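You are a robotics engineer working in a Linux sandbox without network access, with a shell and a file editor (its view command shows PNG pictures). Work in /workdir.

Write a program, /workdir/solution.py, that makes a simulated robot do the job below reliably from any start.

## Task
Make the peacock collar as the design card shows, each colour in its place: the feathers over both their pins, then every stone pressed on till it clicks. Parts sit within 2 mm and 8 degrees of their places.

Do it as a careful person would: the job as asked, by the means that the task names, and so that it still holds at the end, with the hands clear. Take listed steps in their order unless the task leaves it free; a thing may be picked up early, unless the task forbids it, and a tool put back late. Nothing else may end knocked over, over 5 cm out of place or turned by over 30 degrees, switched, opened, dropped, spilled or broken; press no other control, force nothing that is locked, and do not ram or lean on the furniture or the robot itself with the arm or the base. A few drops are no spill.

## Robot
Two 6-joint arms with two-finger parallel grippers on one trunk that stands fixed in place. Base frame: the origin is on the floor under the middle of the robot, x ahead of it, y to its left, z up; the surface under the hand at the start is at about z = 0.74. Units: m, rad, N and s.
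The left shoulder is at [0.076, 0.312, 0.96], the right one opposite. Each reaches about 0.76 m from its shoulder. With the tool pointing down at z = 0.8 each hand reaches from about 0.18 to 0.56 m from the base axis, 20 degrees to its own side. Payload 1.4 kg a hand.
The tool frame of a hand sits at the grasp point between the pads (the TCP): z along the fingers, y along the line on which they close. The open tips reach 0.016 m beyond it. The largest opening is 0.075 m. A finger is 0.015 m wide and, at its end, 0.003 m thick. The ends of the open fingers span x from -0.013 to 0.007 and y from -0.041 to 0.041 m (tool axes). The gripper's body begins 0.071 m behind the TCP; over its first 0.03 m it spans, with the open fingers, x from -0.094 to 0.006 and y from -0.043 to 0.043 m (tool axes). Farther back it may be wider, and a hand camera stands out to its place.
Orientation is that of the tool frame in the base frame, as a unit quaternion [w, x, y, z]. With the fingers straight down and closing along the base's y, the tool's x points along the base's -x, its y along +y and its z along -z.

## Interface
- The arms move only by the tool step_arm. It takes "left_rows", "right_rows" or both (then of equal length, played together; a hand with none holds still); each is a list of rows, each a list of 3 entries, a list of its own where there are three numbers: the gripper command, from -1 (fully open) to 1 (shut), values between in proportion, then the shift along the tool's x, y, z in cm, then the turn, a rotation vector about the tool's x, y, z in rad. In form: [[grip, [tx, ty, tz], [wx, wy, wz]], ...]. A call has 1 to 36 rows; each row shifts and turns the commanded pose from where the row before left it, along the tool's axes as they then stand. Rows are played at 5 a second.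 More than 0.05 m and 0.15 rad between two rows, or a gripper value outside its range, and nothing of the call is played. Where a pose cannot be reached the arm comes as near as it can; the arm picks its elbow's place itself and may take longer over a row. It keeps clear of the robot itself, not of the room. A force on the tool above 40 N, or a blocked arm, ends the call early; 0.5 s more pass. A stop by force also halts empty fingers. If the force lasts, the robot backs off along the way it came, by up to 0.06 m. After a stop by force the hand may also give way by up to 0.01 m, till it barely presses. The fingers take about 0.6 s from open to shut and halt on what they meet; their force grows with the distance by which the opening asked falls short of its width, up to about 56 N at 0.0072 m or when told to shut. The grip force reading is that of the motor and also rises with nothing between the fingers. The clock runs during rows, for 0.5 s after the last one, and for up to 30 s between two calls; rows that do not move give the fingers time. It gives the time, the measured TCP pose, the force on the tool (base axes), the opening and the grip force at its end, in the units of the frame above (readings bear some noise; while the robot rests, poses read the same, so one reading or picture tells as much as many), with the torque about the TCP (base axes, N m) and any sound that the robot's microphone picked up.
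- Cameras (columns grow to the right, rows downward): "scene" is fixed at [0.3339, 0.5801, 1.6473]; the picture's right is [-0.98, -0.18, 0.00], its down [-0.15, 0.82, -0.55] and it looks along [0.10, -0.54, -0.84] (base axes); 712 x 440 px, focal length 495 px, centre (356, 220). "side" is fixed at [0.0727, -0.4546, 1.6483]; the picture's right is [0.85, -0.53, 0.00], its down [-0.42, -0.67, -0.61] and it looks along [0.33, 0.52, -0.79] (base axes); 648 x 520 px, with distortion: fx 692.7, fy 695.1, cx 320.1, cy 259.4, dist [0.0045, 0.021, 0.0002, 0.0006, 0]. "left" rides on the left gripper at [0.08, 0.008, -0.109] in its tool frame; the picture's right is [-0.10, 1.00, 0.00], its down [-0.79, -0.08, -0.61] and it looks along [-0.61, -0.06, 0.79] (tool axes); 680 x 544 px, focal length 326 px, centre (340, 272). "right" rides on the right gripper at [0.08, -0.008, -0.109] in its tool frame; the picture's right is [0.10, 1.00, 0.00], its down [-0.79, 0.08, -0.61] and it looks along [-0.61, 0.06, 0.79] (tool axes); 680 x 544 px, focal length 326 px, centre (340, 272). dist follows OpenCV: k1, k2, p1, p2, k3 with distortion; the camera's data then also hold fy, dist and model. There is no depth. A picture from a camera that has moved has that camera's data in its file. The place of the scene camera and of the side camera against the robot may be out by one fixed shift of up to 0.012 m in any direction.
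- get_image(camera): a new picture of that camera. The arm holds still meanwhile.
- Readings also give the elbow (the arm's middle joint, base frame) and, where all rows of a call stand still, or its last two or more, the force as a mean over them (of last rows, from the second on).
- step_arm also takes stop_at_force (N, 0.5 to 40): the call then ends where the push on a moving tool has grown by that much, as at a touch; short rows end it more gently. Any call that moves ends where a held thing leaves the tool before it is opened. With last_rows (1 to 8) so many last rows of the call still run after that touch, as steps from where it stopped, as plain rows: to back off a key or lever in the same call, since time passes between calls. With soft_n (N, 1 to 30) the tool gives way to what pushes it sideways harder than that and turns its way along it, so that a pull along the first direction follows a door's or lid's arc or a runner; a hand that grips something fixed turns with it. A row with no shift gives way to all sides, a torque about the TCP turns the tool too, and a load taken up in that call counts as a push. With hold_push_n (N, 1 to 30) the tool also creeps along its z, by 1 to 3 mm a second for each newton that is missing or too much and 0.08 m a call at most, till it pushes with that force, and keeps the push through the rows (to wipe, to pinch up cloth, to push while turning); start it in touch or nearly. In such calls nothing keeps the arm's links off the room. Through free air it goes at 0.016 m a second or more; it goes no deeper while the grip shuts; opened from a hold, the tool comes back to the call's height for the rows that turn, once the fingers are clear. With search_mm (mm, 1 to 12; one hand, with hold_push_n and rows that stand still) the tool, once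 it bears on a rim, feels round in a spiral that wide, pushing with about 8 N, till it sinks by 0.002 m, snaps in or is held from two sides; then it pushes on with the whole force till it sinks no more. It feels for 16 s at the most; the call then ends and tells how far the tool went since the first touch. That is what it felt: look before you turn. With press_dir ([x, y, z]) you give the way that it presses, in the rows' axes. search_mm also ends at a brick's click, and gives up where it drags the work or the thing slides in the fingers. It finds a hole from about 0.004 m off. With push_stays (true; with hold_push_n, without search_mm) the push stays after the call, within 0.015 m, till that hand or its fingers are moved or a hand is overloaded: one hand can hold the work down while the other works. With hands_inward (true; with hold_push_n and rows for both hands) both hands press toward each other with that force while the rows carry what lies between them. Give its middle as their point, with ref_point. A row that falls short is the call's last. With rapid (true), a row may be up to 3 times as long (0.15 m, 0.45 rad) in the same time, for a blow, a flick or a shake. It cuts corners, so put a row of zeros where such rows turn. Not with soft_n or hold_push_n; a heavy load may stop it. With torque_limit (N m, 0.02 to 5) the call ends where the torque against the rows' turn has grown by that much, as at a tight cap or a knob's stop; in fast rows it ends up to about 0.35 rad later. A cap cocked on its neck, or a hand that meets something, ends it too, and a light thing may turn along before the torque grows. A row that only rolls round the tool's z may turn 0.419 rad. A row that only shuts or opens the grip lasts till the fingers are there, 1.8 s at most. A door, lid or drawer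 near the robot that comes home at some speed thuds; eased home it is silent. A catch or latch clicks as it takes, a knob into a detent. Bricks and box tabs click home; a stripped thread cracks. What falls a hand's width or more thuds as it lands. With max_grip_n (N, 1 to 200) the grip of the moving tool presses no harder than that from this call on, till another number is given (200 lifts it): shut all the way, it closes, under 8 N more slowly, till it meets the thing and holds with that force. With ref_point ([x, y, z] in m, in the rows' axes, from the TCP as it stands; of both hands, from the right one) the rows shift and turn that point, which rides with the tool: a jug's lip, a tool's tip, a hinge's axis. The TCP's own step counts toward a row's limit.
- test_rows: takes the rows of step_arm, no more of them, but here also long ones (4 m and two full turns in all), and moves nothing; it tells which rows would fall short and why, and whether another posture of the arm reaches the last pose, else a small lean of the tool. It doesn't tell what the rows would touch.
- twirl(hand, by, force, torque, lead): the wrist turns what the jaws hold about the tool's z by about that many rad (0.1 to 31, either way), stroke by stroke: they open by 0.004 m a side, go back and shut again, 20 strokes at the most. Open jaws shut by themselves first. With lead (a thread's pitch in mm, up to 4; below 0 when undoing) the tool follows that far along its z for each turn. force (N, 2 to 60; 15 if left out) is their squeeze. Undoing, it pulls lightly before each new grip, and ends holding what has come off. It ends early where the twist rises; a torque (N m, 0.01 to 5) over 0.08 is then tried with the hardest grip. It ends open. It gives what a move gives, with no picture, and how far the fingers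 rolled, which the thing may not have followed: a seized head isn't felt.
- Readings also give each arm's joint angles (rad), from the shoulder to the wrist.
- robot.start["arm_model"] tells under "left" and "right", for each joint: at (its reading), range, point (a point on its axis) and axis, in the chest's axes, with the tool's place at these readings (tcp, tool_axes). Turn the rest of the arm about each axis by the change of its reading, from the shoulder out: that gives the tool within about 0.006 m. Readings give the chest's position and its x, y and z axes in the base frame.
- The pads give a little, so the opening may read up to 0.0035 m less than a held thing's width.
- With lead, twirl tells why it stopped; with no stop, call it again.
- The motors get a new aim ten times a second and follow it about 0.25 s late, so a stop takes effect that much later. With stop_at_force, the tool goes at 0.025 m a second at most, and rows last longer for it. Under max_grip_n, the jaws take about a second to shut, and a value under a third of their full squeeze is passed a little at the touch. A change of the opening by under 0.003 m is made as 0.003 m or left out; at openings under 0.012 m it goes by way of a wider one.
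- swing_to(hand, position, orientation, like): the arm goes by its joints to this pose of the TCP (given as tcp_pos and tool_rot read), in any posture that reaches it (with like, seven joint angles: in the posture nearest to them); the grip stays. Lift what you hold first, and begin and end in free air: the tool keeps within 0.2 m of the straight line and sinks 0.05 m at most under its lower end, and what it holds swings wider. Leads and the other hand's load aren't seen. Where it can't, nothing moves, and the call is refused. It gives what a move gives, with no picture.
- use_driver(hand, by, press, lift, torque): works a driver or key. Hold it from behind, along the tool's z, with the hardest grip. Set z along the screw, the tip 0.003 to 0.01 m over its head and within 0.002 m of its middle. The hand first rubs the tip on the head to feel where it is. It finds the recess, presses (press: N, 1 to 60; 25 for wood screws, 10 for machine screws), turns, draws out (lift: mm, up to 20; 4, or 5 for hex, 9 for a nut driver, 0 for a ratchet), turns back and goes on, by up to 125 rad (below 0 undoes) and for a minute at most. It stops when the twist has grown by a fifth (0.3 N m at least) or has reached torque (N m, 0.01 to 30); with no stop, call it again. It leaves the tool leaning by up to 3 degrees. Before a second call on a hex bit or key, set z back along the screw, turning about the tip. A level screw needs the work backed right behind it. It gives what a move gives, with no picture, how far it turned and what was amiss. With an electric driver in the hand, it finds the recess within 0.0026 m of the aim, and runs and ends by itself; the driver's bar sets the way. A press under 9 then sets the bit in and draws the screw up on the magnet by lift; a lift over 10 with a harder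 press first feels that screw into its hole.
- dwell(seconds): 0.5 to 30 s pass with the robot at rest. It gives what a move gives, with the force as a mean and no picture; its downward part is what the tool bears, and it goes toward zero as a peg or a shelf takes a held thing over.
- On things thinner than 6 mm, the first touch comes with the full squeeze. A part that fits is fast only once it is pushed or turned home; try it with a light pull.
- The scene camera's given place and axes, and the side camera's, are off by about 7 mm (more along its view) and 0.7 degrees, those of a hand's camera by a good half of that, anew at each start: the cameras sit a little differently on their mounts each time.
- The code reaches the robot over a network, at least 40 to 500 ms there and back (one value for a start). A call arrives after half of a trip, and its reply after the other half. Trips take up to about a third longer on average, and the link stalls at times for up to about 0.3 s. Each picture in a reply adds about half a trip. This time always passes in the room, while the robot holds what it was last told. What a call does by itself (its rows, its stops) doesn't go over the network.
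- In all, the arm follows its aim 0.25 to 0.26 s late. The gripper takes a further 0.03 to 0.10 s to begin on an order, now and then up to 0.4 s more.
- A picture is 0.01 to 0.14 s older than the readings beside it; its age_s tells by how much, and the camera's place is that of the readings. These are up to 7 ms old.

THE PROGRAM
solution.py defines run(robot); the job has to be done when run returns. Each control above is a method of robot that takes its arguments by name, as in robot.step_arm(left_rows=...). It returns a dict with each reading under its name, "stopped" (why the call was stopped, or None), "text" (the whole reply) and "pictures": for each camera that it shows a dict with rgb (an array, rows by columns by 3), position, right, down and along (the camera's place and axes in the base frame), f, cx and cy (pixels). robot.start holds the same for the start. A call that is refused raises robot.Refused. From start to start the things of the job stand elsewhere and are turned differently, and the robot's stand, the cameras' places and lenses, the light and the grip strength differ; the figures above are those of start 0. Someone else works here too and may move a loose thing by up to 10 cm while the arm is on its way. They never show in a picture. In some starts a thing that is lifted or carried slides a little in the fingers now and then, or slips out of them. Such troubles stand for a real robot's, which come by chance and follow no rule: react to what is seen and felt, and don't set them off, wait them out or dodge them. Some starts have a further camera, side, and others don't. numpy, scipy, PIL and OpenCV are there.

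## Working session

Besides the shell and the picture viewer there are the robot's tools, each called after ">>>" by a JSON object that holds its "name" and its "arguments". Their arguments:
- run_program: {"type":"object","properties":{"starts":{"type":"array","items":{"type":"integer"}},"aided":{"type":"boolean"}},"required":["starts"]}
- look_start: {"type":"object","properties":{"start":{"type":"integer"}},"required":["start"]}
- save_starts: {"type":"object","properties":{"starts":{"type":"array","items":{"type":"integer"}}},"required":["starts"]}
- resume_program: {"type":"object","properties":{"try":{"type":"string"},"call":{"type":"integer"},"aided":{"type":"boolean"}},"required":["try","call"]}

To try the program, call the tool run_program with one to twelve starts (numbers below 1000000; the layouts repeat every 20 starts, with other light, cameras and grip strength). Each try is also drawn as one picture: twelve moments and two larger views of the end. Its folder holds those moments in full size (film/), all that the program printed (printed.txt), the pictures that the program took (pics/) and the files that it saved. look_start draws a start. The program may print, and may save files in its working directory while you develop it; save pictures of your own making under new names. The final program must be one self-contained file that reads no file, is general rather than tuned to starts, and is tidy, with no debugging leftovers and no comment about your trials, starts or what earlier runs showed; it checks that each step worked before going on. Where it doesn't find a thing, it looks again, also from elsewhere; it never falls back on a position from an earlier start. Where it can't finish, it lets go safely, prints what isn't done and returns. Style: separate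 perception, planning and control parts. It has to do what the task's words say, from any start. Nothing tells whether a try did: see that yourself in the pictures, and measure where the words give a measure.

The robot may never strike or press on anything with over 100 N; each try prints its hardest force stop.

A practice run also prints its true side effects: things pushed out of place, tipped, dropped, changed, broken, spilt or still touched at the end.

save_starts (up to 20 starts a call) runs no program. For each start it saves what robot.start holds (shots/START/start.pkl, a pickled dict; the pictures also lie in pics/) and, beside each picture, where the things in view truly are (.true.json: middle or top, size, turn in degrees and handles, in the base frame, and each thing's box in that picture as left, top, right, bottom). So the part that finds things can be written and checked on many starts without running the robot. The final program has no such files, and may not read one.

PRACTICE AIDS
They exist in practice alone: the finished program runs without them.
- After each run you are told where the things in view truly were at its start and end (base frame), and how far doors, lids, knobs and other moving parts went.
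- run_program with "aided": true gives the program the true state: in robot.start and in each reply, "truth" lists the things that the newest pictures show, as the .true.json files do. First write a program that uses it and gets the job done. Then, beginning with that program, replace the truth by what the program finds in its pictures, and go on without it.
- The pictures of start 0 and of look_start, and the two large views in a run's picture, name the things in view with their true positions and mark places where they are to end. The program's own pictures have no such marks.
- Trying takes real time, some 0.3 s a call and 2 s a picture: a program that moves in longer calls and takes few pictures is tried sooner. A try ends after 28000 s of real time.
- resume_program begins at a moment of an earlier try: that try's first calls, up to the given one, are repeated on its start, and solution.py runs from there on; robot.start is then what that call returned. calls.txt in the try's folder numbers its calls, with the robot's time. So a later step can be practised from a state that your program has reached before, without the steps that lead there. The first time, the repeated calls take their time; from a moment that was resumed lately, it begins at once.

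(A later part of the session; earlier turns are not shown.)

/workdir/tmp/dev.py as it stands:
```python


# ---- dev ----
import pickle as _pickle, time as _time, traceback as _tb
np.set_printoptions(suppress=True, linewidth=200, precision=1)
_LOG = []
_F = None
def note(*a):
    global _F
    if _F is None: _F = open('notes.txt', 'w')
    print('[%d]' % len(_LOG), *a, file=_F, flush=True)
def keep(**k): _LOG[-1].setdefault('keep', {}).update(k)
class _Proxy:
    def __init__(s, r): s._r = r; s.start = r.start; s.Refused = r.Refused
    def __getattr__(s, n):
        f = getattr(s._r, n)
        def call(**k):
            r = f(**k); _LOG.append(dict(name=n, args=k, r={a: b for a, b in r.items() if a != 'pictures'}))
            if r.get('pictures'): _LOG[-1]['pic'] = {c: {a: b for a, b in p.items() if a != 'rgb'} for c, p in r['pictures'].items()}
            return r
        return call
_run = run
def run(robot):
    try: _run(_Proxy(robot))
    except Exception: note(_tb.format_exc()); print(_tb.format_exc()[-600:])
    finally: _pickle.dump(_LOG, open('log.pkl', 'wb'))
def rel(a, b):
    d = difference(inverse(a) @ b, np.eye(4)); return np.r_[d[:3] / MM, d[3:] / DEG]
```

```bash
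            try:
                picture = self.view(apply(self.arm.calibration.collar, aim), distance, yaw, pitch)
            except Unreachable:
                continue
            fit = self.see_collar(picture, rough=True)
            if fit:
                self.learn(picture, fit)
            else:
                self.find_collar()

    def read_card(self):
        x, y = self.arm.calibration.collar[:2, 3]
        side = self.arm.side
        for ahead, aside, height, pitch in ((-0.05, 0.05, 1.03, 0.9), (-0.09, 0, 1.03, 0.95),
                                            (-0.05, 0.1, 1.07, 0.8), (-0.12, -0.03, 1.0, 1.05)):
            try:
                self.arm.move(pose((x + ahead, y + aside * side, height),
                                   tool_axes(-2.5 * aside * side, pitch)), CLEAR_Z)
            except Unreachable:
                continue
            design = read_design(self.arm.look())
            note("card", design and [str(k) for k in design])  # dev
            if design:
                self.slots = slots_of(design)
                return
        raise GiveUp("the design card cannot be read")

    def note_parts(self, picture, middle, half_size, collar=None):
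        """Brings the stock up to date with what lies in this part of the table."""
        calibration = self.arm.calibration
        found = [(kind, fit) for kind, fit in find_parts(picture, middle[:2], half_size)
                 if not self.is_seated(kind, picture.camera @ fit.seen)]
        self.learn(picture, collar, found)
        parts = []
        for kind, fit in found:
            where = picture.camera @ fit.seen
            note("   ", kind, round(fit.share, 2), fit.count, rel(np.eye(4), where))  # dev
            if abs(where[2, 3] - calibration.rest_height) < 3.5 * MM and not kind.is_feather:
                sight = where[:3, 3] - picture.camera[:3, 3]
                where = pose(where[:3, 3] + sight * (calibration.rest_height - where[2, 3]) / sight[2])
            parts.append(Part(kind, where))
        self.stock = parts + [old for old in self.stock if all(
            np.linalg.norm((old.pose - new.pose)[:2, 3]) > 20 * MM for new in parts)]
        return parts

    def is_seated(self, kind, where):
        return any(slot.filled and slot.kind.name == kind.name and np.linalg.norm(
            (self.arm.calibration.collar @ slot.place - where)[:2, 3]) < 9 * MM for slot in self.slots)

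    def survey(self, aim, distance=0.3):
        picture = self.view(aim, distance, pitch=0.15)
        self.note_parts(picture, aim, (0.2, 0.2), self.see_collar(picture, rough=True))

    def survey_side(self):
        for ahead in (0, -0.09):
            self.survey(apply(self.arm.calibration.collar, (ahead, 0.26 * self.arm.side, 0)))

    # ---- taking a part ----

    def pick(self, part, slot):
        """Takes the part; gives its pose in the tool frame, or None if that failed."""
        arm, calibration, kind = self.arm, self.arm.calibration, part.kind
        arm.opening = kind.width + 18 * MM
        for _ in range(4):
            grasp = plan_grasp(calibration, kind, (part.pose, calibration.collar @ slot.place))
            if grasp is None:
                raise Unreachable(f"the {arm.hand} hand cannot bring the {slot}")
            arm.move(shifted(facing(calibration, kind, part.pose) @ grasp, 0.03 * UP), CLEAR_Z)
            self.stock.remove(part)
            alike = [other for other in self.note_parts(arm.look(), part.pose[:3, 3], (0.12, 0.12))
                     if other.kind == kind]
            if not alike:
                return None
            before = part.pose
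            part = min(alike, key=lambda other: np.linalg.norm((other.pose - before)[:2, 3]))
            if np.linalg.norm((part.pose - before)[:3, 3]) < 12 * MM:
                break
        where = facing(calibration, kind, part.pose)
        tolerance = np.array((3.5, 4, 1.3) if kind.is_feather else (2, 3, 1.0)) * MM
        for attempt in range(4):
            arm.move(where @ grasp, height=0.018)
            picture = arm.look()
            fit = fit_part(picture, kind, inverse(picture.camera) @ where, lying_spread(0.7 * MM))
            if fit is None:
                note("  part gone")  # dev
                arm.lift(0.03)
                return None
            seen = facing(calibration, kind, picture.camera @ fit.seen)
            miss = (inverse(seen) @ arm.tool - grasp)[:3, 3]
            note("  before grip", round(fit.share, 2), fit.count, miss * 1e3, rel(where, seen))  # dev
            where = seen if kind.is_feather else pose(seen[:3, 3], where[:3, :3])
            if np.all(abs(miss) < tolerance * (1 + 0.25 * attempt)):
                break
        else:
            arm.lift(0.03)
            return None
        self.stock.remove(part)
        self.held = kind
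        arm.set_fingers(0)
        in_hand = inverse(arm.tool) @ where
        in_hand = pose(in_hand[:3, 3] * (1, 0, 1), inverse(grasp)[:3, :3])
        note("  width", arm.width, arm.reply[f"{arm.hand}_gripper_force"], rel(inverse(grasp), in_hand))  # dev
        if not arm.holds(kind):
            self.let_go()
            return None
        arm.lift(0.028)
        return in_hand

    def let_go(self):
        arm = self.arm
        arm.relax()
        arm.set_fingers(self.held.width + 8 * MM)
        self.held = None
        arm.lift(0.028)

    # ---- putting it on ----

    def see_held(self, picture, in_hand):
        """The held part's pose in the tool frame, measured anew: it may have slid."""
        kind, mount = self.held, self.arm.calibration.mount
        if not self.arm.holds(kind):
            raise Interrupted("the hand is empty")
        side = (1 * MM, 3 * DEG) if kind.is_feather else (0.2 * MM, 0.01 * DEG)
        fits = [fit_part(picture, kind, inverse(mount) @ in_hand,
                         np.array([slide, side[0], sink, (2 if kind.is_feather else 0.3) * DEG, tip, side[1]]), reaches)
                for slide, sink, tip, reaches in (
                    (2 * MM, 0.6 * MM, 1.5 * DEG, (6, 4, 3, 2, 1.5)),
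                    (5 * MM, 4 * MM, 10 * DEG, (16, 13, 10, 8, 6, 4, 3, 2, 1.5)))]
        note("  held", *[f and (float(round(f.share, 2)), f.count, rel(in_hand, mount @ f.seen)) for f in fits])  # dev
        if fits[0] and not (fits[1] and (kind.is_feather or fits[1].share > fits[0].share + 0.15)):
            return mount @ fits[0].seen
        return mount @ fits[1].seen if fits[1] else in_hand

    def look_past(self, in_hand):
        """Gives a picture with the held part masked, and that part's pose in the tool frame."""
        picture = self.arm.look()
        in_hand = self.see_held(picture, in_hand)
        seen = inverse(self.arm.calibration.mount) @ in_hand
        picture.hidden = picture.covered([outline(picture, self.held, seen)], margin=3)
        return picture, in_hand

    def seat(self, slot):
        """The slot's pose, as the working arm knows it."""
        return facing(self.arm.calibration, slot.kind, self.arm.calibration.collar @ slot.place)

    def hover(self, slot, in_hand):
        """Brings the held part over its stud and measures both there."""
        arm = self.arm
        for _ in range(3):
            target = shifted(self.seat(slot), (slot.stud + 7 * MM) * UP) @ inverse(in_hand)
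            arm.move(target, CARRY_Z + target[2, 3] - (target @ in_hand)[2, 3])
            picture, in_hand = self.look_past(in_hand)
            fit = self.see_collar(picture) or self.see_collar(picture, rough=True)
            if fit:
                self.learn(picture, fit)
                return in_hand
            self.find_collar()
        raise GiveUp("the collar is not clear to see")

    def place(self, slot, in_hand):
        """Puts the held part over its stud, and presses a stone on; gives whether that worked."""
        arm, kind = self.arm, slot.kind
        in_hand = self.hover(slot, in_hand)
        lead = np.zeros(3)
        probes = np.array([(0, 0), (0, 0), (0, 0), (-1, 0), (1, 0), (0, 1), (0, -1), (-2, 0), (2, 0), (0, 0)])
        for probe in probes * MM:
            seat = self.seat(slot)
            target = seat @ pose((*probe, -1.5 * MM)) @ inverse(in_hand)
            arm.clicked = False
            arm.move(shifted(target, lead), height=slot.stud + 8 * MM, touching=True)
            picture, in_hand = self.look_past(in_hand)
            fit = self.see_collar(picture)
            if fit is None:
                arm.lift(0.02)
                in_hand = self.hover(slot, in_hand)
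                continue
            tool = arm.calibration.collar @ inverse(arm.calibration.mount @ fit.seen)
            off = inverse(seat) @ tool @ in_hand
            note("  PART-SLOT", rel(np.eye(4), off), "probe", probe * 1e3, "lead", lead * 1e3)  # dev
            keep(off=off, kind=str(kind), slot=slot.name)  # dev
            if kind.is_feather:
                ends = apply(off, [(0, 0, 0), (HOLE_SPACING, 0, 0)])
                if ends[:, 2].max() < 3 * MM and np.linalg.norm(ends[0, :2]) < 2.5 * MM:
                    self.let_go()
                    return True
            elif off[2, 3] < 3.2 * MM and np.linalg.norm(off[:2, 3]) < 3 * MM:
                clicked = arm.press(PRESS_FORCE)
                self.let_go()
                return clicked or self.press_from_above(slot)
            lead += 0.5 * (target - tool)[:3, 3] * (1, 1, 0)
        raise GiveUp(f"the {slot} does not go on")

    def sits(self, picture, slot):
        """Whether the picture shows the slot's part in its place."""
        seat = self.seat(slot)
        fit = self.see_collar(picture)
        camera = self.arm.calibration.collar @ inverse(fit.seen) if fit else picture.camera
        return self.sits_in(picture, camera, slot, seat)

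    def sits_in(self, picture, camera, slot, seat):
        stones = [outline(picture, other.kind, inverse(camera) @ self.seat(other))
                  for other in self.slots if other.filled and not other.kind.is_feather]
        feather = slot.kind.is_feather
        spread = lying_spread(3 * MM, 5 * DEG) if feather else lying_spread(0.3 * MM)
        fit = fit_part(picture, slot.kind, inverse(camera) @ seat, spread, (5, 4, 3, 2, 1.5),
                       picture.covered(stones) if feather else None)
        if fit is None:
            note("  sits?", slot, None)  # dev
            return False
        off = inverse(seat) @ camera @ fit.seen
        note("  sits?", slot, round(fit.share, 2), fit.count, rel(np.eye(4), off))  # dev
        ends = apply(off, [(0, 0, 0), (HOLE_SPACING * feather, 0, 0)]) - [(0, 0, 0), (HOLE_SPACING * feather, 0, 0)]
        return bool(np.all(abs(ends) < 2.5 * MM) and tilt_of(off) < 4 * DEG)

    def press_from_above(self, slot):
        """Presses a stone that sits on its stud with the shut fingers' ends."""
        arm = self.arm
        for _ in range(2):
            if not self.sits(arm.look(), slot):
                return False
            grasp = plan_grasp(arm.calibration, slot.kind, [self.seat(slot)])
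            arm.set_fingers(0)
            top = apply(self.seat(slot), (0, 0, STONE_HEIGHT))
            axes = (self.seat(slot) @ grasp)[:3, :3]
            arm.move(pose(top - axes @ (2.5 * MM, 0, FINGER_END), axes), touching=True)
            clicked = arm.press(PRESS_FORCE)
            arm.lift(0.022)
            arm.set_fingers(0.04)
            if clicked:
                return True
        return False

    # ---- all of it ----

    def transfer(self, part, slot):
        slot.tries += 1
        note("==", self.arm.hand, slot, "try", slot.tries, "from", part.pose[:3, 3] * 1e3)  # dev
        try:
            in_hand = self.pick(part, slot)
            if in_hand is not None and self.place(slot, in_hand):
                slot.filled = self.sits(self.arm.look(), slot)
        except Interrupted as reason:
            note("INTERRUPTED", reason)  # dev
            self.arm.look()  # dev
            if self.held:
                self.let_go()
            self.survey(self.arm.tool[:3, 3] * (1, 1, 0) + REST_Z * UP, 0.24)
        note("   ->", slot.filled)  # dev

    def arm_for(self, part):
        return self.arms[0 if part.pose[1, 3] > self.arm.calibration.collar[1, 3] else 1]

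    def fill(self, slots):
        searched = False
        while waiting := [slot for slot in slots if not slot.filled and slot.tries < SLOT_TRIES]:
            pairs = match(waiting, self.stock, self.arm.calibration.collar)
            if pairs:
                slot, part = min(pairs, key=lambda pair: self.arm_for(pair[1]) is not self.arm)
                self.use(self.arm_for(part))
                self.transfer(part, slot)
                searched = False
            elif searched:
                raise GiveUp(f"no {waiting[0].kind} is to be found")
            else:
                for arm in sorted(self.arms, key=lambda arm: arm is not self.arm):
                    self.use(arm)
                    self.survey_side()
                    self.survey(arm.calibration.collar[:3, 3])
                searched = True

    def inspect(self):
        """Checks from above that all that was put on is still in place."""
        note("== inspect")  # dev
        doubtful = [slot for slot in self.slots if slot.filled]
        for aim, yaw in (((-0.045, 0, 0), 0), ((-0.03, 0.03, 0), -0.5), ((-0.03, -0.03, 0), 0.3)):
            if not doubtful:
                break
            self.arm.opening = FULL_OPENING
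            picture = self.view(apply(self.arm.calibration.collar, aim), 0.24, yaw * self.arm.side)
            fit = self.see_collar(picture, rough=True)
            if fit is None:
                self.find_collar()
                continue
            self.learn(picture, fit)
            camera = self.arm.calibration.collar @ inverse(fit.seen)
            doubtful = [slot for slot in doubtful
                        if not self.sits_in(picture, camera, slot, self.seat(slot))]
        for slot in doubtful:
            slot.filled = False

    def assemble(self):
        for arm in self.arms:
            self.measure_camera(arm)
        self.arms[0].park()
        for arm in self.arms[::-1]:
            self.use(arm)
            self.calibrate()
            if not self.slots:
                self.read_card()
            self.survey_side()
        for name in ("feather", "stone"):
            slots = [slot for slot in self.slots if slot.kind.name == name]
            while any(not slot.filled and slot.tries < SLOT_TRIES for slot in slots):
                self.fill(slots)
                self.inspect()
            if not all(slot.filled for slot in slots):
                return

    def finish(self):
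        if self.arm:
            self.arm.park()
        missing = [str(slot) for slot in self.slots if not slot.filled]
        print("The collar is finished." if self.slots and not missing
              else "Not done: " + (", ".join(missing) or "the whole collar"))


def run(robot):
    job = Job(robot)
    try:
        job.assemble()
    except (GiveUp, Unreachable, Interrupted, robot.Refused) as trouble:
        print(f"Stopped, as {trouble}.")
    job.finish()
E
cat >> tmp/dev.py <<'E'
def rel(a, b):
    d = difference(inverse(a) @ b, np.eye(4)); return np.r_[d[:3] / MM, d[3:] / DEG]
E
python3 tmp/t3.py | cut -c1-200; ./build.sh; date
```

```text
008 11 ['purple feather', 'green feather', 'teal feather', 'green feather', 'large blue feather', 'green feather', 'teal feather', 'green feather', 'purple feather', 'orange stone', 'blue stone', 'ora
008 13 ['purple feather', 'green feather', 'teal feather', 'green feather', 'blue feather', 'green feather', 'teal feather', 'green feather', 'purple feather', 'orange stone', 'blue stone', 'orange st
009 11 ['purple feather', 'green feather', 'teal feather', 'green feather', 'large blue feather', 'green feather', 'teal feather', 'green feather', 'purple feather', 'orange stone', 'blue stone', 'ora
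010 11 ['purple feather', 'green feather', 'teal feather', 'green feather', 'large blue feather', 'green feather', 'teal feather', 'green feather', 'purple feather', 'orange stone', 'blue stone', 'ora
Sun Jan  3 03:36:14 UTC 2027
```

>>> {"name": "run_program", "arguments": {"starts": [3], "aided": true}}

```text
start 3: the program ran to its end; ended at 536 s after 382 calls; force stops 0; side effects: none; picture: runs/011_start3/film.png
truly, at the start (base frame, m): large feather drop middle [0.283, -0.187, 0.758], turned -176.0 degrees; feather drop middle [0.44, 0.276, 0.758], turned 178.0 degrees; feather drop middle [0.433, -0.274, 0.758], turned -176.0 degrees; feather drop middle [0.443, 0.381, 0.758], turned 178.0 degrees; feather drop middle [0.426, -0.17, 0.758], turned -176.0 degrees; feather drop middle [0.439, 0.225, 0.758], turned 178.0 degrees; feather drop middle [0.436, -0.325, 0.758], turned -176.0 degrees; feather drop middle [0.442, 0.33, 0.758], turned 178.0 degrees; feather drop middle [0.429, -0.221, 0.758], turned -176.0 degrees; snap stone middle [0.344, 0.28, 0.76], turned 88.0 degrees; snap stone middle [0.288, 0.232, 0.76], turned 88.0 degrees; snap stone middle [0.337, -0.279, 0.76], turned 94.0 degrees; snap stone middle [0.29, 0.327, 0.76], turned 88.0 degrees; snap stone middle [0.285, -0.332, 0.76], turned 94.0 degrees; snap stone middle [0.343, 0.23, 0.76], turned 88.0 degrees; snap stone middle [0.279, -0.238, 0.76], turned 94.0 degrees
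truly, at the end (base frame, m): large feather drop middle [0.295, 0.036, 0.762], turned 179.0 degrees; feather drop middle [0.363, 0.127, 0.762], turned 112.0 degrees; feather drop middle [0.31, -0.004, 0.762], turned -157.0 degrees; feather drop middle [0.332, 0.107, 0.762], turned 134.0 degrees; feather drop middle [0.331, -0.035, 0.762], turned -134.0 degrees; feather drop middle [0.31, 0.076, 0.762], turned 155.0 degrees; feather drop middle [0.363, -0.055, 0.762], turned -111.0 degrees; feather drop middle [0.4, 0.135, 0.762], turned 92.0 degrees; feather drop middle [0.4, -0.063, 0.762], turned -90.0 degrees; snap stone middle [0.292, 0.036, 0.771], turned 42.0 degrees; snap stone middle [0.301, 0.08, 0.771], turned 61.0 degrees; snap stone middle [0.359, -0.064, 0.771], turned 126.0 degrees; snap stone middle [0.325, 0.114, 0.771], turned 44.0 degrees; snap stone middle [0.324, -0.042, 0.771], turned 145.0 degrees; snap stone middle [0.36, 0.136, 0.771], turned 73.0 degrees; snap stone middle [0.301, -0.008, 0.771], turned 128.0 degrees
The collar is finished.
```

```bash
cd /workdir; wc runs/011_start3/notes.txt; head -c 14000 runs/011_start3/notes.txt
```

```text
  547  8868 44894 runs/011_start3/notes.txt
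[1]   move left dq [ 4.2  4.3  0.9 -1.6  1.4  0.4] dx [ 0.6 -0.5 -1.2] lag [  3.5  14.    7.  -10.    7.5   6.5] F 0.6
[2]   move right dq [ 0.9  6.  -8.3  3.9  0.   1.8] dx [ 0.4  1.  -0.2] lag [  3.5 -14.    7.  -10.    7.5   6.5] F 1.8
[3] found collar right 0.9929078014184397 280 [408.2  36.1 759.    0.    0.    2.8]
[4]   move right dq [-0.6 -1.9  4.2  1.1 -3.5  1.6] dx [-1.1 -0.9 -0.6] lag [  3.3  14.    9.1 -11.    7.5   6.1] F 1.5
[5]   collar 0.99 412 [ 0.2  2.6 -0.2 -0.3  0.4 -0.1]
[6]   move right dq [ 0.4  1.9 -3.  -1.9  0.4  3.1] dx [ 0.6  0.9 -0.2] lag [  3.4  14.5   8.  -11.2   8.4   5.7] F 0.8
[7]   collar 0.99 376 [ 0.2 -0.4  0.6  0.2  0.1  0.1]
[8]   move right dq [ 0.9 -2.9 -3.8 -2.3 -0.7 -3.6] dx [1.  1.5 2.2] lag [  3.3  14.    8.8 -10.8   8.3   4.9] F 0.5
[9]   collar 0.99 390 [-0.7  0.9  0.1  0.1 -0.1  0.1]
[10]   move right dq [-0.9 -5.5 -0.5 -0.2 -3.1  0.2] dx [-0.2 -0.1  2.1] lag [  3.1 -15.5   9.7 -10.2   8.4   5.8] F 1.9
[11] card sizes [101.8 103.6 100.9 100.  144.9  97.9  98.   99.6  99.2]
[11] card ['purple feather', 'green feather', 'teal feather', 'green feather', 'large blue feather', 'green feather', 'teal feather', 'green feather', 'purple feather', 'orange stone', 'blue stone', 'orange stone', 'blue stone', 'green stone', 'blue stone', 'orange stone', 'blue stone', 'orange stone', 'teal stone', 'teal stone']
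[12]   move right dq [-1.5  2.6 -0.8 -2.  -1.9  1. ] dx [ 0.7  0.  -0.6] lag [  3.3  14.7   9.8 -10.1   9.2   5.7] F 0.9
[13]   collar 1.0 223 [-1.5 -2.8 -3.5 -0.5  0.1 -0.1]
[13]     green feather 1.0 92 [ 435.6 -328.1  756.3    0.1   -0.3    4. ]
[13]     green feather 1.0 92 [ 432.  -277.2  756.4    0.1   -0.1    3.9]
[13]     teal stone 1.0 38 [ 342.4 -236.1  756.1    0.3   -0.2   -7.3]
[13]     teal feather 1.0 92 [ 425.4 -172.5  755.7    0.2   -0.3    3.8]
[13]     blue stone 1.0 38 [ 345.4 -280.9  755.9    0.3   -0.2    2.7]
[13]     purple feather 1.0 92 [ 428.5 -223.4  756.4    0.2   -0.1    3.7]
[13]     orange stone 0.69 41 [ 348.9 -331.3  755.3   -0.1   -0.4   -3.8]
[14]   move right dq [1.1 3.9 0.7 4.3 1.1 0.6] dx [-1.3 -0.3 -1. ] lag [ 3.7 14.1 10.  -9.6  9.7  5.5] F 0.7
[15]   collar 0.98 382 [-0.3 -0.4 -0.3 -0.2 -0.1 -0.1]
[15]     green feather 1.0 92 [ 432.2 -277.6  755.4    0.     0.     3.6]
[15]     teal feather 1.0 92 [ 425.1 -172.7  755.5   -0.1    0.     4. ]
[15]     blue stone 1.0 38 [ 287.4 -239.9  754.9    0.1   -0.     7.8]
[15]     large blue feather 1.0 92 [ 290.1 -189.1  752.1   -0.1   -0.4    3.8]
[15]     purple feather 1.0 92 [ 427.7 -223.6  756.4   -0.     0.1    3.5]
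[15]     blue stone 0.98 58 [ 345.9 -281.6  754.4   -0.1    0.1    4.7]
[15]     teal stone 0.97 57 [ 342.4 -236.3  755.1    0.     0.2   10.8]
[15]     orange stone 0.95 56 [ 349.3 -332.   754.2   -0.2   -0.4   -3. ]
[15]     orange stone 0.9 53 [ 293.6 -335.1  755.3   -0.5   -0.2   -9.6]
[16]   move right dq [-1.2  4.3 -0.3 -1.5 -1.4  0.9] dx [ 0.3 -0.3 -0.9] lag [  3.4  13.1   9.9 -10.7   9.4   5.3] F 1.6
[17]   move left dq [ -3.7   3.3 -12.9   9.1  -2.1  -1. ] dx [1.4 0.3 2. ] lag [  2.6 -14.    6.8  -9.6   7.1   6.4] F 1.6
[18] found collar left 1.0 222 [398.8  42.  758.5   0.    0.    1.3]
[19]   move left dq [ 2.1  7.7 -6.   1.   2.5  2.8] dx [ 0.5 -1.2 -1. ] lag [  3.5  12.9   9.5 -11.9   7.7   6.7] F 1.0
[20]   collar 0.98 406 [ 0.4 -1.3  0.2 -0.2 -0.1 -0. ]
[21]   move left dq [-1.4  0.9  3.9 -0.   2.2 -0.1] dx [-0.5  1.6 -1.2] lag [  3.   11.   11.  -12.1   7.    6. ] F 0.6
[22]   collar 0.99 365 [-1.9  0.9 -0.5  0.6  0.3 -0.2]
[23]   move left dq [ 0.1 -5.8  4.3 -3.4  1.  -2.8] dx [0.1 0.2 1.2] lag [  3.4  10.8  10.  -12.1   6.5   6. ] F 1.2
[24]   collar 0.98 384 [-0.1 -1.2  0.7 -0.1 -0.1  0. ]
[25]   move left dq [-2.2 -2.2  5.7 -2.4 -1.   2.4] dx [-1.   0.4 -0.8] lag [  3.4  12.2   8.9 -11.3   6.2   6.7] F 0.6
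[26]   collar 1.0 232 [-2.   4.  -5.8  0.6  0.6  0. ]
[26]     green feather 1.0 92 [427.3 231.  754.6  -0.3  -0.3  -1. ]
[26]     green feather 1.0 92 [428.3 282.1 755.1  -0.3  -0.3  -0.9]
[26]     green stone 1.0 38 [340.8 286.1 757.8  -0.5  -0.7  -3.3]
[26]     teal feather 1.0 92 [431.1 387.4 754.7  -0.3  -0.4  -1.3]
[26]     blue stone 1.0 38 [339.7 236.6 758.   -0.5  -0.6   8.7]
[26]     purple feather 1.0 92 [429.3 336.  755.6  -0.3  -0.3  -1.2]
[26]     orange stone 1.0 38 [342.1 330.8 757.8  -0.4  -0.6  -4.8]
[27]   move left dq [-0.9 -6.8  9.7 -1.7 -2.1 -1.6] dx [-2.2 -0.1 -1. ] lag [  3.9  12.8   7.5 -10.7   6.5   6.1] F 1.2
[28]   collar 0.98 393 [ 0.8 -0.5  0.8  0.2 -0.3  0. ]
[28]     green feather 1.0 92 [427.7 231.  754.5   0.    0.   -1. ]
[28]     green feather 1.0 92 [430.  282.  753.2  -0.1  -0.1  -1.2]
[28]     purple feather 1.0 92 [429.5 336.2 755.4   0.    0.1  -1.1]
[28]     green stone 0.98 58 [342.6 286.1 753.3  -0.1  -0.1   3.5]
[28]     teal stone 0.98 58 [319.3 382.3 754.   -0.1   0.3   4.1]
[28]     orange stone 0.98 58 [288.6 332.7 753.    0.2  -0.6  -2.6]
[28]     blue stone 0.97 57 [340.1 236.1 755.7   0.    0.6  -9. ]
[28]     blue stone 0.95 56 [285.2 237.3 755.4   0.2   0.6   3.6]
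[28]     orange stone 0.83 49 [343.8 331.6 753.3   0.2  -0.1   0.7]
[28] == left purple feather on ray 1 try 1 from [429.5 336.2 755.4]
[29]   move left dq [-0.  -0.1  0.1 -0.9  2.5  2.2] dx [0.1 0.3 0. ] lag [  4.1  14.5   5.6 -10.2   7.    6.5] F 1.7
[30]     green feather 1.0 92 [426.4 231.4 753.    0.2   0.1  -1. ]
[30]     green feather 1.0 92 [427.5 282.4 753.4   0.2   0.1  -1.1]
[30]     teal feather 1.0 92 [429.7 387.3 754.3   0.2   0.2  -1.2]
[30]     purple feather 1.0 92 [428.6 336.4 753.9   0.1   0.   -1.2]
[30]     blue stone 0.97 29 [339.7 235.  751.5  -0.7   0.6  -4.6]
[30]     green stone 0.95 20 [340.7 286.7 754.7   0.1   0.2  -0.1]
[31]   move left dq [ 2.2  0.4 -1.2  3.9  0.4 -0.3] dx [-0.5 -0.8  0.2] lag [  4.1  14.5   5.6 -10.    6.4   5.9] F 0.8
[32]   before grip 1.0 92 [-0.1 -0.4  0.3] [-0.4 -0.3 -0.1  0.1  0.1  0. ]
[33]   width 0.0255 59.7 [0.  0.  0.2 0.  0.  0. ]
[35]   move left dq [ 0.4  2.3 -0.6 -1.5 -2.7  5.7] dx [-0.4 -0.6 -0.8] lag [  3.6  14.4   5.9 -11.    6.3   6. ] F 0.3
[36]   held (1.0, 92, array([-0.1,  0.1, -0.1,  0. ,  0.1,  0.3])) (1.0, 92, array([-0.1,  0.1, -0.1,  0. ,  0.1,  0.3]))
[36]   collar 0.97 101 [ 0.4  0.1  1.6 -0.2  0.1  0.1]
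[37]   move left dq [ 2.  -3.7  0.9  3.9  0.9  1.3] dx [-0.9 -0.2  1.2] lag [  3.5  13.8   6.  -10.6   6.9   4.6] F 1.2
[38]   held (0.98, 90, array([-0. , -0. ,  0.1, -0. , -0.2,  0. ])) (0.98, 90, array([-0. , -0. ,  0.1, -0. , -0.2,  0. ]))
[38]   collar 0.95 75 [-0.5  0.   0.  -0.2  0.1  0.1]
[38]   PART-SLOT [ 0.2 -0.1  0.1  0.   0.1 -0.2] probe [0. 0.] lead [0. 0. 0.]
[42]   no collar
[42]   sits? purple feather on ray 1 0.97 89 [ 0.6 -0.6  0.3 -0.7 -0.6  0. ]
[42]    -> True
[42] == left green feather on ray 2 try 1 from [427.5 282.4 753.4]
[43]   move left dq [-0.7  7.9 -6.5  3.2 -1.2 -6.9] dx [ 0.4  0.3 -1.4] lag [  3.5  13.8   6.  -10.6   6.9   4.6] F 1.7
[44]     green feather 1.0 85 [426.3 230.7 753.4   0.    0.1  -1.2]
[44]     green feather 1.0 92 [427.6 281.7 753.7   0.   -0.1  -1.3]
[44]     teal feather 1.0 92 [430.  386.5 754.5   0.2   0.2  -1.4]
[44]     blue stone 1.0 22 [339.5 236.5 755.5  -0.3   0.4  -0.3]
[45]   move left dq [-0.3 -3.7 -2.4  4.  -0.7 -2.1] dx [0.6 0.  1.8] lag [  3.7  11.9   7.6 -11.4   7.2   6.3] F 1.7
[46]   before grip 1.0 92 [ 0.3 -0.1  1.5] [ 0.3  0.2  0.2  0.1 -0.   0.1]
[47]   move left dq [ 0.9 -1.9 -1.7  4.9  1.  -0.8] dx [-0.2 -0.1  1.1] lag [  3.7  12.8   8.2 -12.4   7.4   6.8] F 1.2
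[48]   before grip 1.0 92 [ 0.2 -0.3  1. ] [-0.4  0.2  0.   0.1  0.1  0. ]
[49]   width 0.0255 59.9 [-0.3  0.  -0.4  0.   0.   0. ]
[51]   move left dq [ 1.5 -0.9 -3.   4.7 -2.6  1.1] dx [-0.3 -0.9  0.9] lag [  3.5  13.2   8.6 -13.6   7.2   7. ] F 0.3
[52]   held (1.0, 92, array([ 0.3,  0.1,  0.2, -0.2,  0.2,  0.6])) (1.0, 92, array([ 0.3,  0.1,  0.2, -0.2,  0.3,  0.6]))
[52]   collar 0.97 135 [-0.4 -1.4  1.4 -0.2  0.2  0. ]
[53]   move left dq [ 2.  -4.9  0.1  5.9  2.7  4.7] dx [-0.8  0.   1.7] lag [  3.1  13.5   9.4 -14.8   7.8   6.8] F 2.8
[54]   held (0.97, 89, array([ 0. , -0. ,  0.1, -0.1, -0.3, -0. ])) (0.97, 89, array([ 0. , -0. ,  0.1, -0.1, -0.3, -0. ]))
[54]   collar 0.96 100 [-0.  -0.1  0.4 -0.2 -0.1  0.2]
[54]   PART-SLOT [-0.4 -0.3  0.2 -0.1  0.1 -0. ] probe [0. 0.] lead [0. 0. 0.]
[58]   no collar
[58]   sits? green feather on ray 2 0.97 89 [-0.9 -0.4  0.9 -0.3 -0.2  0.1]
[58]    -> True
[58] == left teal feather on ray 3 try 1 from [430.  386.5 754.5]
[59]   move left dq [ 3.3 -7.8  8.3 -4.9  1.1  4.2] dx [-0.4 -1.4  1.1] lag [  3.1  13.5   9.4 -14.8   7.8   6.8] F 0.7
[60]     green stone 1.0 35 [340.8 288.2 755.4  -0.1   0.5  -6.1]
[60]     teal feather 1.0 92 [429.9 388.1 754.    0.1   0.1  -1.2]
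[61]   move left dq [-0.  -4.9  2.6  2.5  2.4  1.9] dx [-0.8  0.2  1.3] lag [  2.4  15.4   7.3 -13.6   7.5   5.7] F 0.9
[62]   before grip 1.0 92 [-0.7  0.2  1.3] [-0.1  0.   0.1  0.2  0.1  0. ]
[63]   width 0.0256 60.0 [2.1 0.  0.7 0.  0.  0. ]
[65]   move left dq [ 0.8 -2.6  4.7 -2.4 -0.8  3.7] dx [-1.   0.1 -0.1] lag [  2.4  16.6   6.7 -14.2   7.    5.2] F 0.8
[66]   held (1.0, 92, array([-0.2,  0.1,  0.3,  0.1,  0.1,  0.7])) (1.0, 92, array([-0.4,  0.1,  0.5,  0.1,  0.2,  0.7]))
[66]   collar 0.98 150 [ 0.1 -1.   2.6 -0.3 -0.2  0.3]
[67]   move left dq [  1.2 -30.5 -12.1  38.6   0.3   2. ] dx [ 0.7 -1.  11.9] lag [  2.2  17.3   5.5 -13.6   7.2   4.3] F 10.2
[68]   held (1.0, 92, array([ 0. , -0. ,  0. ,  0. ,  0.2,  0. ])) (1.0, 92, array([-0. , -0. ,  0.1,  0. ,  0.2,  0. ]))
[68]   collar 0.99 151 [-0.1  0.3 -0.7 -0.   0.   0. ]
[68]   PART-SLOT [ 1.5 -0.3 11.2  0.1 -0.  -0. ] probe [0. 0.] lead [0. 0. 0.]
[69]   move left dq [ 2.5 -3.2 -3.7  7.1  3.2  2.2] dx [ 0.1 -0.5  1.7] lag [  2.2  17.3   5.5 -13.6   7.2   4.3] F 3.3
[70]   held (0.97, 89, array([ 0. ,  0. , -0. , -0.1,  0.1,  0. ])) (0.97, 89, array([ 0. ,  0. , -0. , -0.1,  0. ,  0. ]))
[70]   collar 0.98 129 [ 0.2  0.6 -0.2 -0.1 -0.1  0.1]
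[70]   PART-SLOT [ 0.  -0.3  0.6  0.1  0.2 -0.1] probe [0. 0.] lead [-0.4  0.6  0. ]
[74]   collar 0.81 161 [-0.4  0.9  0.3 -0.1 -0.2  0.1]
[74]   sits? teal feather on ray 3 0.99 91 [-0.  -0.3  0.7 -0.6  0.6 -0.2]
[74]    -> True
[74] == left green feather on ray 4 try 1 from [426.3 230.7 753.4]
[75]   move left dq [ 1.9 -0.5 -0.8 -0.3  2.3  3.7] dx [ 0.4 -0.5  0.3] lag [  2.2  17.3   5.5 -13.6   7.2   4.3] F 1.6
[76]     green feather 1.0 92 [427.  230.8 754.5   0.   -0.   -1.2]
[77]   move left dq [ 1.  -4.   1.9  4.9  2.8  0.9] dx [-1.1  0.3  1.1] lag [  1.7  17.4   5.7 -13.5   6.6   3.4] F 1.0
[78]   before grip 1.0 92 [-0.7  0.3  1. ] [-0.5 -0.1  0.2 -0.   0.1 -0. ]
[79]   width 0.0255 60.0 [ 0.2  0.  -0.5  0.   0.   0. ]
[81]   move left dq [ 2.3  4.4 -9.5  7.2 -2.7 -0.8] dx [ 0.2 -1.7  0.5] lag [  1.5  18.4   5.2 -14.7   5.9   3.1] F 0.9
[82]   held (1.0, 92, array([ 0.9,  0. ,  0.1,  0.2,  0.1, -0.8])) (1.0, 92, array([ 0.8,  0. ,  0.2,  0.2,  0.1, -0.8]))
[82]   collar 0.98 200 [-0.1 -1.8  2.1 -0.3 -0.1  0. ]
[83]   move left dq [  0.1 -24.7 -15.8  43.1  -0.9  -2.8] dx [ 0.3 -0.4 11. ] lag [  1.1  17.3   7.6 -16.5   6.5   3.3] F 9.9
[84]   held (1.0, 92, array([ 0.1, -0. , -0. ,  0. , -0.1, -0. ])) (1.0, 92, array([ 0.1, -0. , -0. ,  0. , -0.1, -0. ]))
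[84]   collar 0.97 193 [-0.1  0.5 -0.9  0.1  0.1  0. ]
[84]   PART-SLOT [ 0.7 -0.6 10.1  0.  -0.1 -0.2] probe [0. 0.] lead [0. 0. 0.]
[85]   move left dq [ 1.  -4.2  0.   3.3  0.  -2. ] dx [-0.2 -0.1  1.3] lag [  1.1  17.3   7.6 -16.5   6.5   3.3] F 5.7
[86]   held (0.98, 90, array([-0.1, -0. ,  0.1, -0. ,  0.1,  0. ])) (0.98, 90, array([-0.1, -0. ,  0.1, -0. ,  0.1,  0. ]))
[86]   collar 0.97 174 [-0.5  0.5 -0.8  0.1  0.1 -0. ]
[86]   PART-SLOT [ 0.2 -0.3  0.4 -0.1 -0.1 -0.1] probe [0. 0.] lead [-0.2  0.4  0. ]
[90]   collar 0.85 208 [ 0.   1.   0.4 -0.  -0.   0.1]
[90]   sits? green feather on ray 4 0.96 88 [ 0.  -0.2  0.7 -0.3  0.1 -0.1]
[90]    -> True
[91]   move left dq [-2.7 -1.1  0.3  4.   2.3  2.8] dx [-1.4 -0.1  0.3] lag [  1.1  17.3   7.6 -16.5   6.5   3.3] F 1.3
[91] == right large blue feather on ray 5 try 1 from [ 290.1 -189.1  752.1]
[92]   move right dq [-4.   0.1  6.9 -3.2 -4.3 -3.5] dx [-1.8 -1.3 -1.2] lag [  3.7  12.    9.9 -10.3   9.7   5.1] F 0.8
[93]     large blue feather 1.0 92 [ 291.3 -188.3  753.    -0.1   -1.     3.8]
[93]     blue stone 0.85 50 [ 348.3 -281.6  753.7   -0.3   -0.3    6.4]
[93]     blue stone 0.85 50 [ 289.  -239.3  754.    -0.1   -0.5    4. ]
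[94]   move right dq [ 1.5  2.8  2.6 -2.4  3.4 -1.1] dx [-0.9 -0.7 -1.1] lag [ 4.7 12.   8.2 -9.5 10.8  6. ] F 1.0
[95]   before grip 1.0 92 [-1.3 -1.3 -0.8] [ 0.4  0.7 -0.2 -0.3 -0.4 -0.1]
[96]   width 0.0325 60.4 [1.  0.  0.9 0.  0.  0. ]
[98]   move right dq [ 1.  -2.4  2.9 -2.7  2.1 -2.2] dx [-0.1 -0.1  0.2] lag [ 4.3 11.3  7.5 -9.  10.   6.2] F 0.9
[99]   held (1.0, 92, array([ 0.5,  0.4, -0.3,  0.1, -0.7, -0.1])) (1.0, 92, array([ 0.8,  0.4, -0.7,  0.2, -1. , -0.1]))
[99]   collar 0.98 214 [-1.5  2.4  1.4  0.4  0.   0.5]
[100]   move right dq [ -2.6 -24.1  -1.7  18.2  -2.3  -4.4] dx [ 0.9 -0.1 10. ] lag [ 4.1 11.9  6.8 -8.3  9.5  6.8] F 7.5
[101]   held (1.0, 92, array([ 0.1,  0. , -0.1,  0.2, -0.6, -0. ])) (1.0, 92, array([ 0.2,  0. , -0.2,  0.2, -0.7, -0. ]))
[101]   collar 0.97 186 [ 0.6  0.4  0.7  0.2 -0.   0.1]
[101]   PART-SLOT [ 0.6 -0.1  7.7  0.3 -0.9  0. ] probe [0. 0.] lead [0. 0. 0.]
[102]   move right dq [ -0.1 -16.3 -12.8  33.7   1.4   0.1] dx [-0.1 -0.6  9.5] lag [ 4.1 11.9  6.8 -8.3  9.5  6.8] F 5.3
[103]   held (1.0, 92, array([-0.1, -0. ,  0.2,  0. ,  0.1,  0. ])) (1.0, 92, array([-0.2, -0. ,  0.3, -0. ,  0.1,  0. ]))
[103]   collar 0.97 178 [-0.2  0.1  0.1  0.2  0.1  0. ]
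[103]   PART-SLOT [-0.3 -0.6  8.  -0.5  0.2  0. ] probe [0. 0.] lead [-0.2  0.1  0. ]
[104]   move right dq [ -0.7 -19.1  -9.4  23.1  -0.3   1.9] dx [1.  1.  9.7] lag [ 4.1 11.9  6.8 -8.3  9.5  6.8] F 5.9
[105]   held (1.0, 92, array([ 0.1, -0. , -0.1, -0. , -0.5,  0. ])) (1.0, 92, array([ 0.2, -0. , -0.1, -
```

```bash
cd /workdir; ls; wc -l src/*.py tmp/dev.py; cat build.sh; cat src/a_base.py
```

```text
build.sh
pics
runs
shots
solution.py
src
start0
tmp
  127 src/a_base.py
  482 src/b_see.py
  126 src/c_model.py
  105 src/d_plan.py
  195 src/e_control.py
  414 src/f_job.py
   28 tmp/dev.py
 1477 total
#!/bin/bash
# build.sh [final | experiment file]
cd /workdir
if [ "$1" = final ]; then cat src/[a-f]_*.py | grep -v '# dev$' > solution.py
elif [ -n "$1" ]; then cat src/[a-e]_*.py $1 tmp/dev.py > solution.py
else cat src/[a-f]_*.py tmp/dev.py > solution.py; fi
python3 -m py_compile solution.py; rm -rf __pycache__
"""Assembles the peacock collar: reads the design card, lays the feathers over their pins
and presses the stones on.

The arms' readings are too rough for pins of 4 mm, so every part is placed by sight: the hand
camera measures the collar and the held part in the same picture, and the arm is corrected
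until they line up.

Parts of this file: geometry, perception, planning, control, the job.
"""
import itertools
from dataclasses import dataclass, replace

import cv2
import numpy as np
from scipy.linalg import block_diag
from scipy.ndimage import gaussian_filter1d, map_coordinates
from scipy.optimize import linear_sum_assignment
from scipy.spatial.transform import Rotation

MM = 1e-3
DEG = np.pi / 180
HANDS = ("left", "right")


# ======================================================================================
# Geometry: rigid motions as 4x4 matrices, and the shapes of the kit
# ======================================================================================

def rotation(vector):
    return cv2.Rodrigues(np.array(vector, float))[0]


def rotation_vector(matrix):
    """Axis times angle; stays exact for tiny angles."""
    v = 0.5 * np.array([matrix[2, 1] - matrix[1, 2], matrix[0, 2] - matrix[2, 0],
                        matrix[1, 0] - matrix[0, 1]])
    sine, cosine = np.linalg.norm(v), 0.5 * (np.trace(matrix[:3, :3]) - 1)
    if cosine < 0:
        return cv2.Rodrigues(np.ascontiguousarray(matrix[:3, :3]))[0].ravel()
    return v * (np.arctan2(sine, cosine) / sine if sine > 1e-12 else 1.0)


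def pose(position=(0, 0, 0), turn=(0, 0, 0)):
    """A frame from a position and a rotation vector or matrix."""
    frame = np.eye(4)
    frame[:3, :3] = turn if np.ndim(turn) == 2 else rotation(turn)
    frame[:3, 3] = position
    return frame


def level_pose(position, yaw):
    return pose(position, (0, 0, yaw))


def inverse(frame):
    return pose(-frame[:3, :3].T @ frame[:3, 3], frame[:3, :3].T)


def apply(frame, points):
    return np.asarray(points) @ frame[:3, :3].T + frame[:3, 3]


def shifted(frame, by):
    return pose(frame[:3, 3] + by, frame[:3, :3])


def difference(target, frame):
    """Shift and turn from frame to target, in the axes in which both are given."""
    return np.r_[target[:3, 3] - frame[:3, 3], rotation_vector(target[:3, :3] @ frame[:3, :3].T)]


def yaw_of(frame):
    return np.arctan2(frame[1, 0], frame[0, 0])


def tilt_of(frame):
    return np.arccos(np.clip(frame[2, 2], -1, 1))


def wrap(angle):
    return (angle + np.pi) % (2 * np.pi) - np.pi


def unit(vectors):
    return vectors / np.maximum(np.linalg.norm(vectors, axis=-1, keepdims=True), 1e-12)


def spokes(angles):
    """Level unit vectors at these angles."""
    angles = np.asarray(angles, float)
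    return np.stack([np.cos(angles), np.sin(angles), np.zeros_like(angles)], -1)


def nearest_rotation(matrix):
    u, _, vt = np.linalg.svd(matrix)
    return u @ vt


UP = np.array([0.0, 0.0, 1.0])

# Heights in the base frame.
TABLE_Z, REST_Z, COLLAR_Z = 0.740, 0.755, 0.7586

# Collar: origin in the middle of the band on its top face, x toward its opening.
BAND_INNER, BAND_OUTER, RAY_END = 60 * MM, 73 * MM, 116.9 * MM
PIN_RADIUS, STUD_RADIUS, BAND_STUD_RADIUS = 74 * MM, 108 * MM, 66.5 * MM
STUD_HEIGHT, PIN_HEIGHT, BAND_STUD_HEIGHT = 11 * MM, 6 * MM, 5 * MM
RAY_ANGLES = np.pi + np.array([-90, -68, -46, -24, 0, 24, 46, 68, 90]) * DEG
BAND_STUD_ANGLES = np.pi + np.array([-122, 122]) * DEG

# Feather: origin under the hole in its eye, x toward the hole in its narrow end.
FEATHER_HEIGHT, HOLE_SPACING, HOLE_RADIUS = 6 * MM, 34 * MM, 2.4 * MM
EYE_AXES, EYE_OFFSET = np.array([12.43, 9.97]) * MM, -0.42 * MM
FEATHER_EDGES = {  # (x, half width) along the small and the large feather
    False: np.array([(41.5, 0), (40.5, 3.2), (38, 5.4), (34, 6.4), (12.4, 11.2), (3, 13.0),
                     (-2.6, 13.4), (-8.9, 11.8), (-14, 8.2), (-23.5, 0)]) * MM,
    True: np.array([(41.5, 0), (40.5, 3.2), (38, 5.4), (34, 6.6), (11.5, 14.5), (4, 16.4),
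                    (-2.5, 17.0), (-13.5, 15.0), (-21, 11.2), (-36.5, 0)]) * MM}
FEATHER_WAIST = -2.5 * MM  # where it is widest

# Stone: origin in the middle of its underside.
STONE_RADIUS, BEZEL_HEIGHT, GEM_RADIUS, STONE_HEIGHT = 8 * MM, 6.8 * MM, 7.2 * MM, 10.25 * MM

# Gripper: a finger's far edge as (x, z) and its thickness as (thickness, z), in the tool frame.
FULL_OPENING, FINGER_FRONT, FINGER_END = 75 * MM, 7 * MM, 16 * MM
FINGER_EDGE = np.array([(-3.9, 16), (-15.2, 4), (-24.4, -10), (-34.2, -25), (-56, -58)]) * MM
FINGER_BACK = np.array([(2.6, 16), (4.6, 5), (6.2, -5), (8.9, -15), (15.3, -30), (26, -58)]) * MM
```

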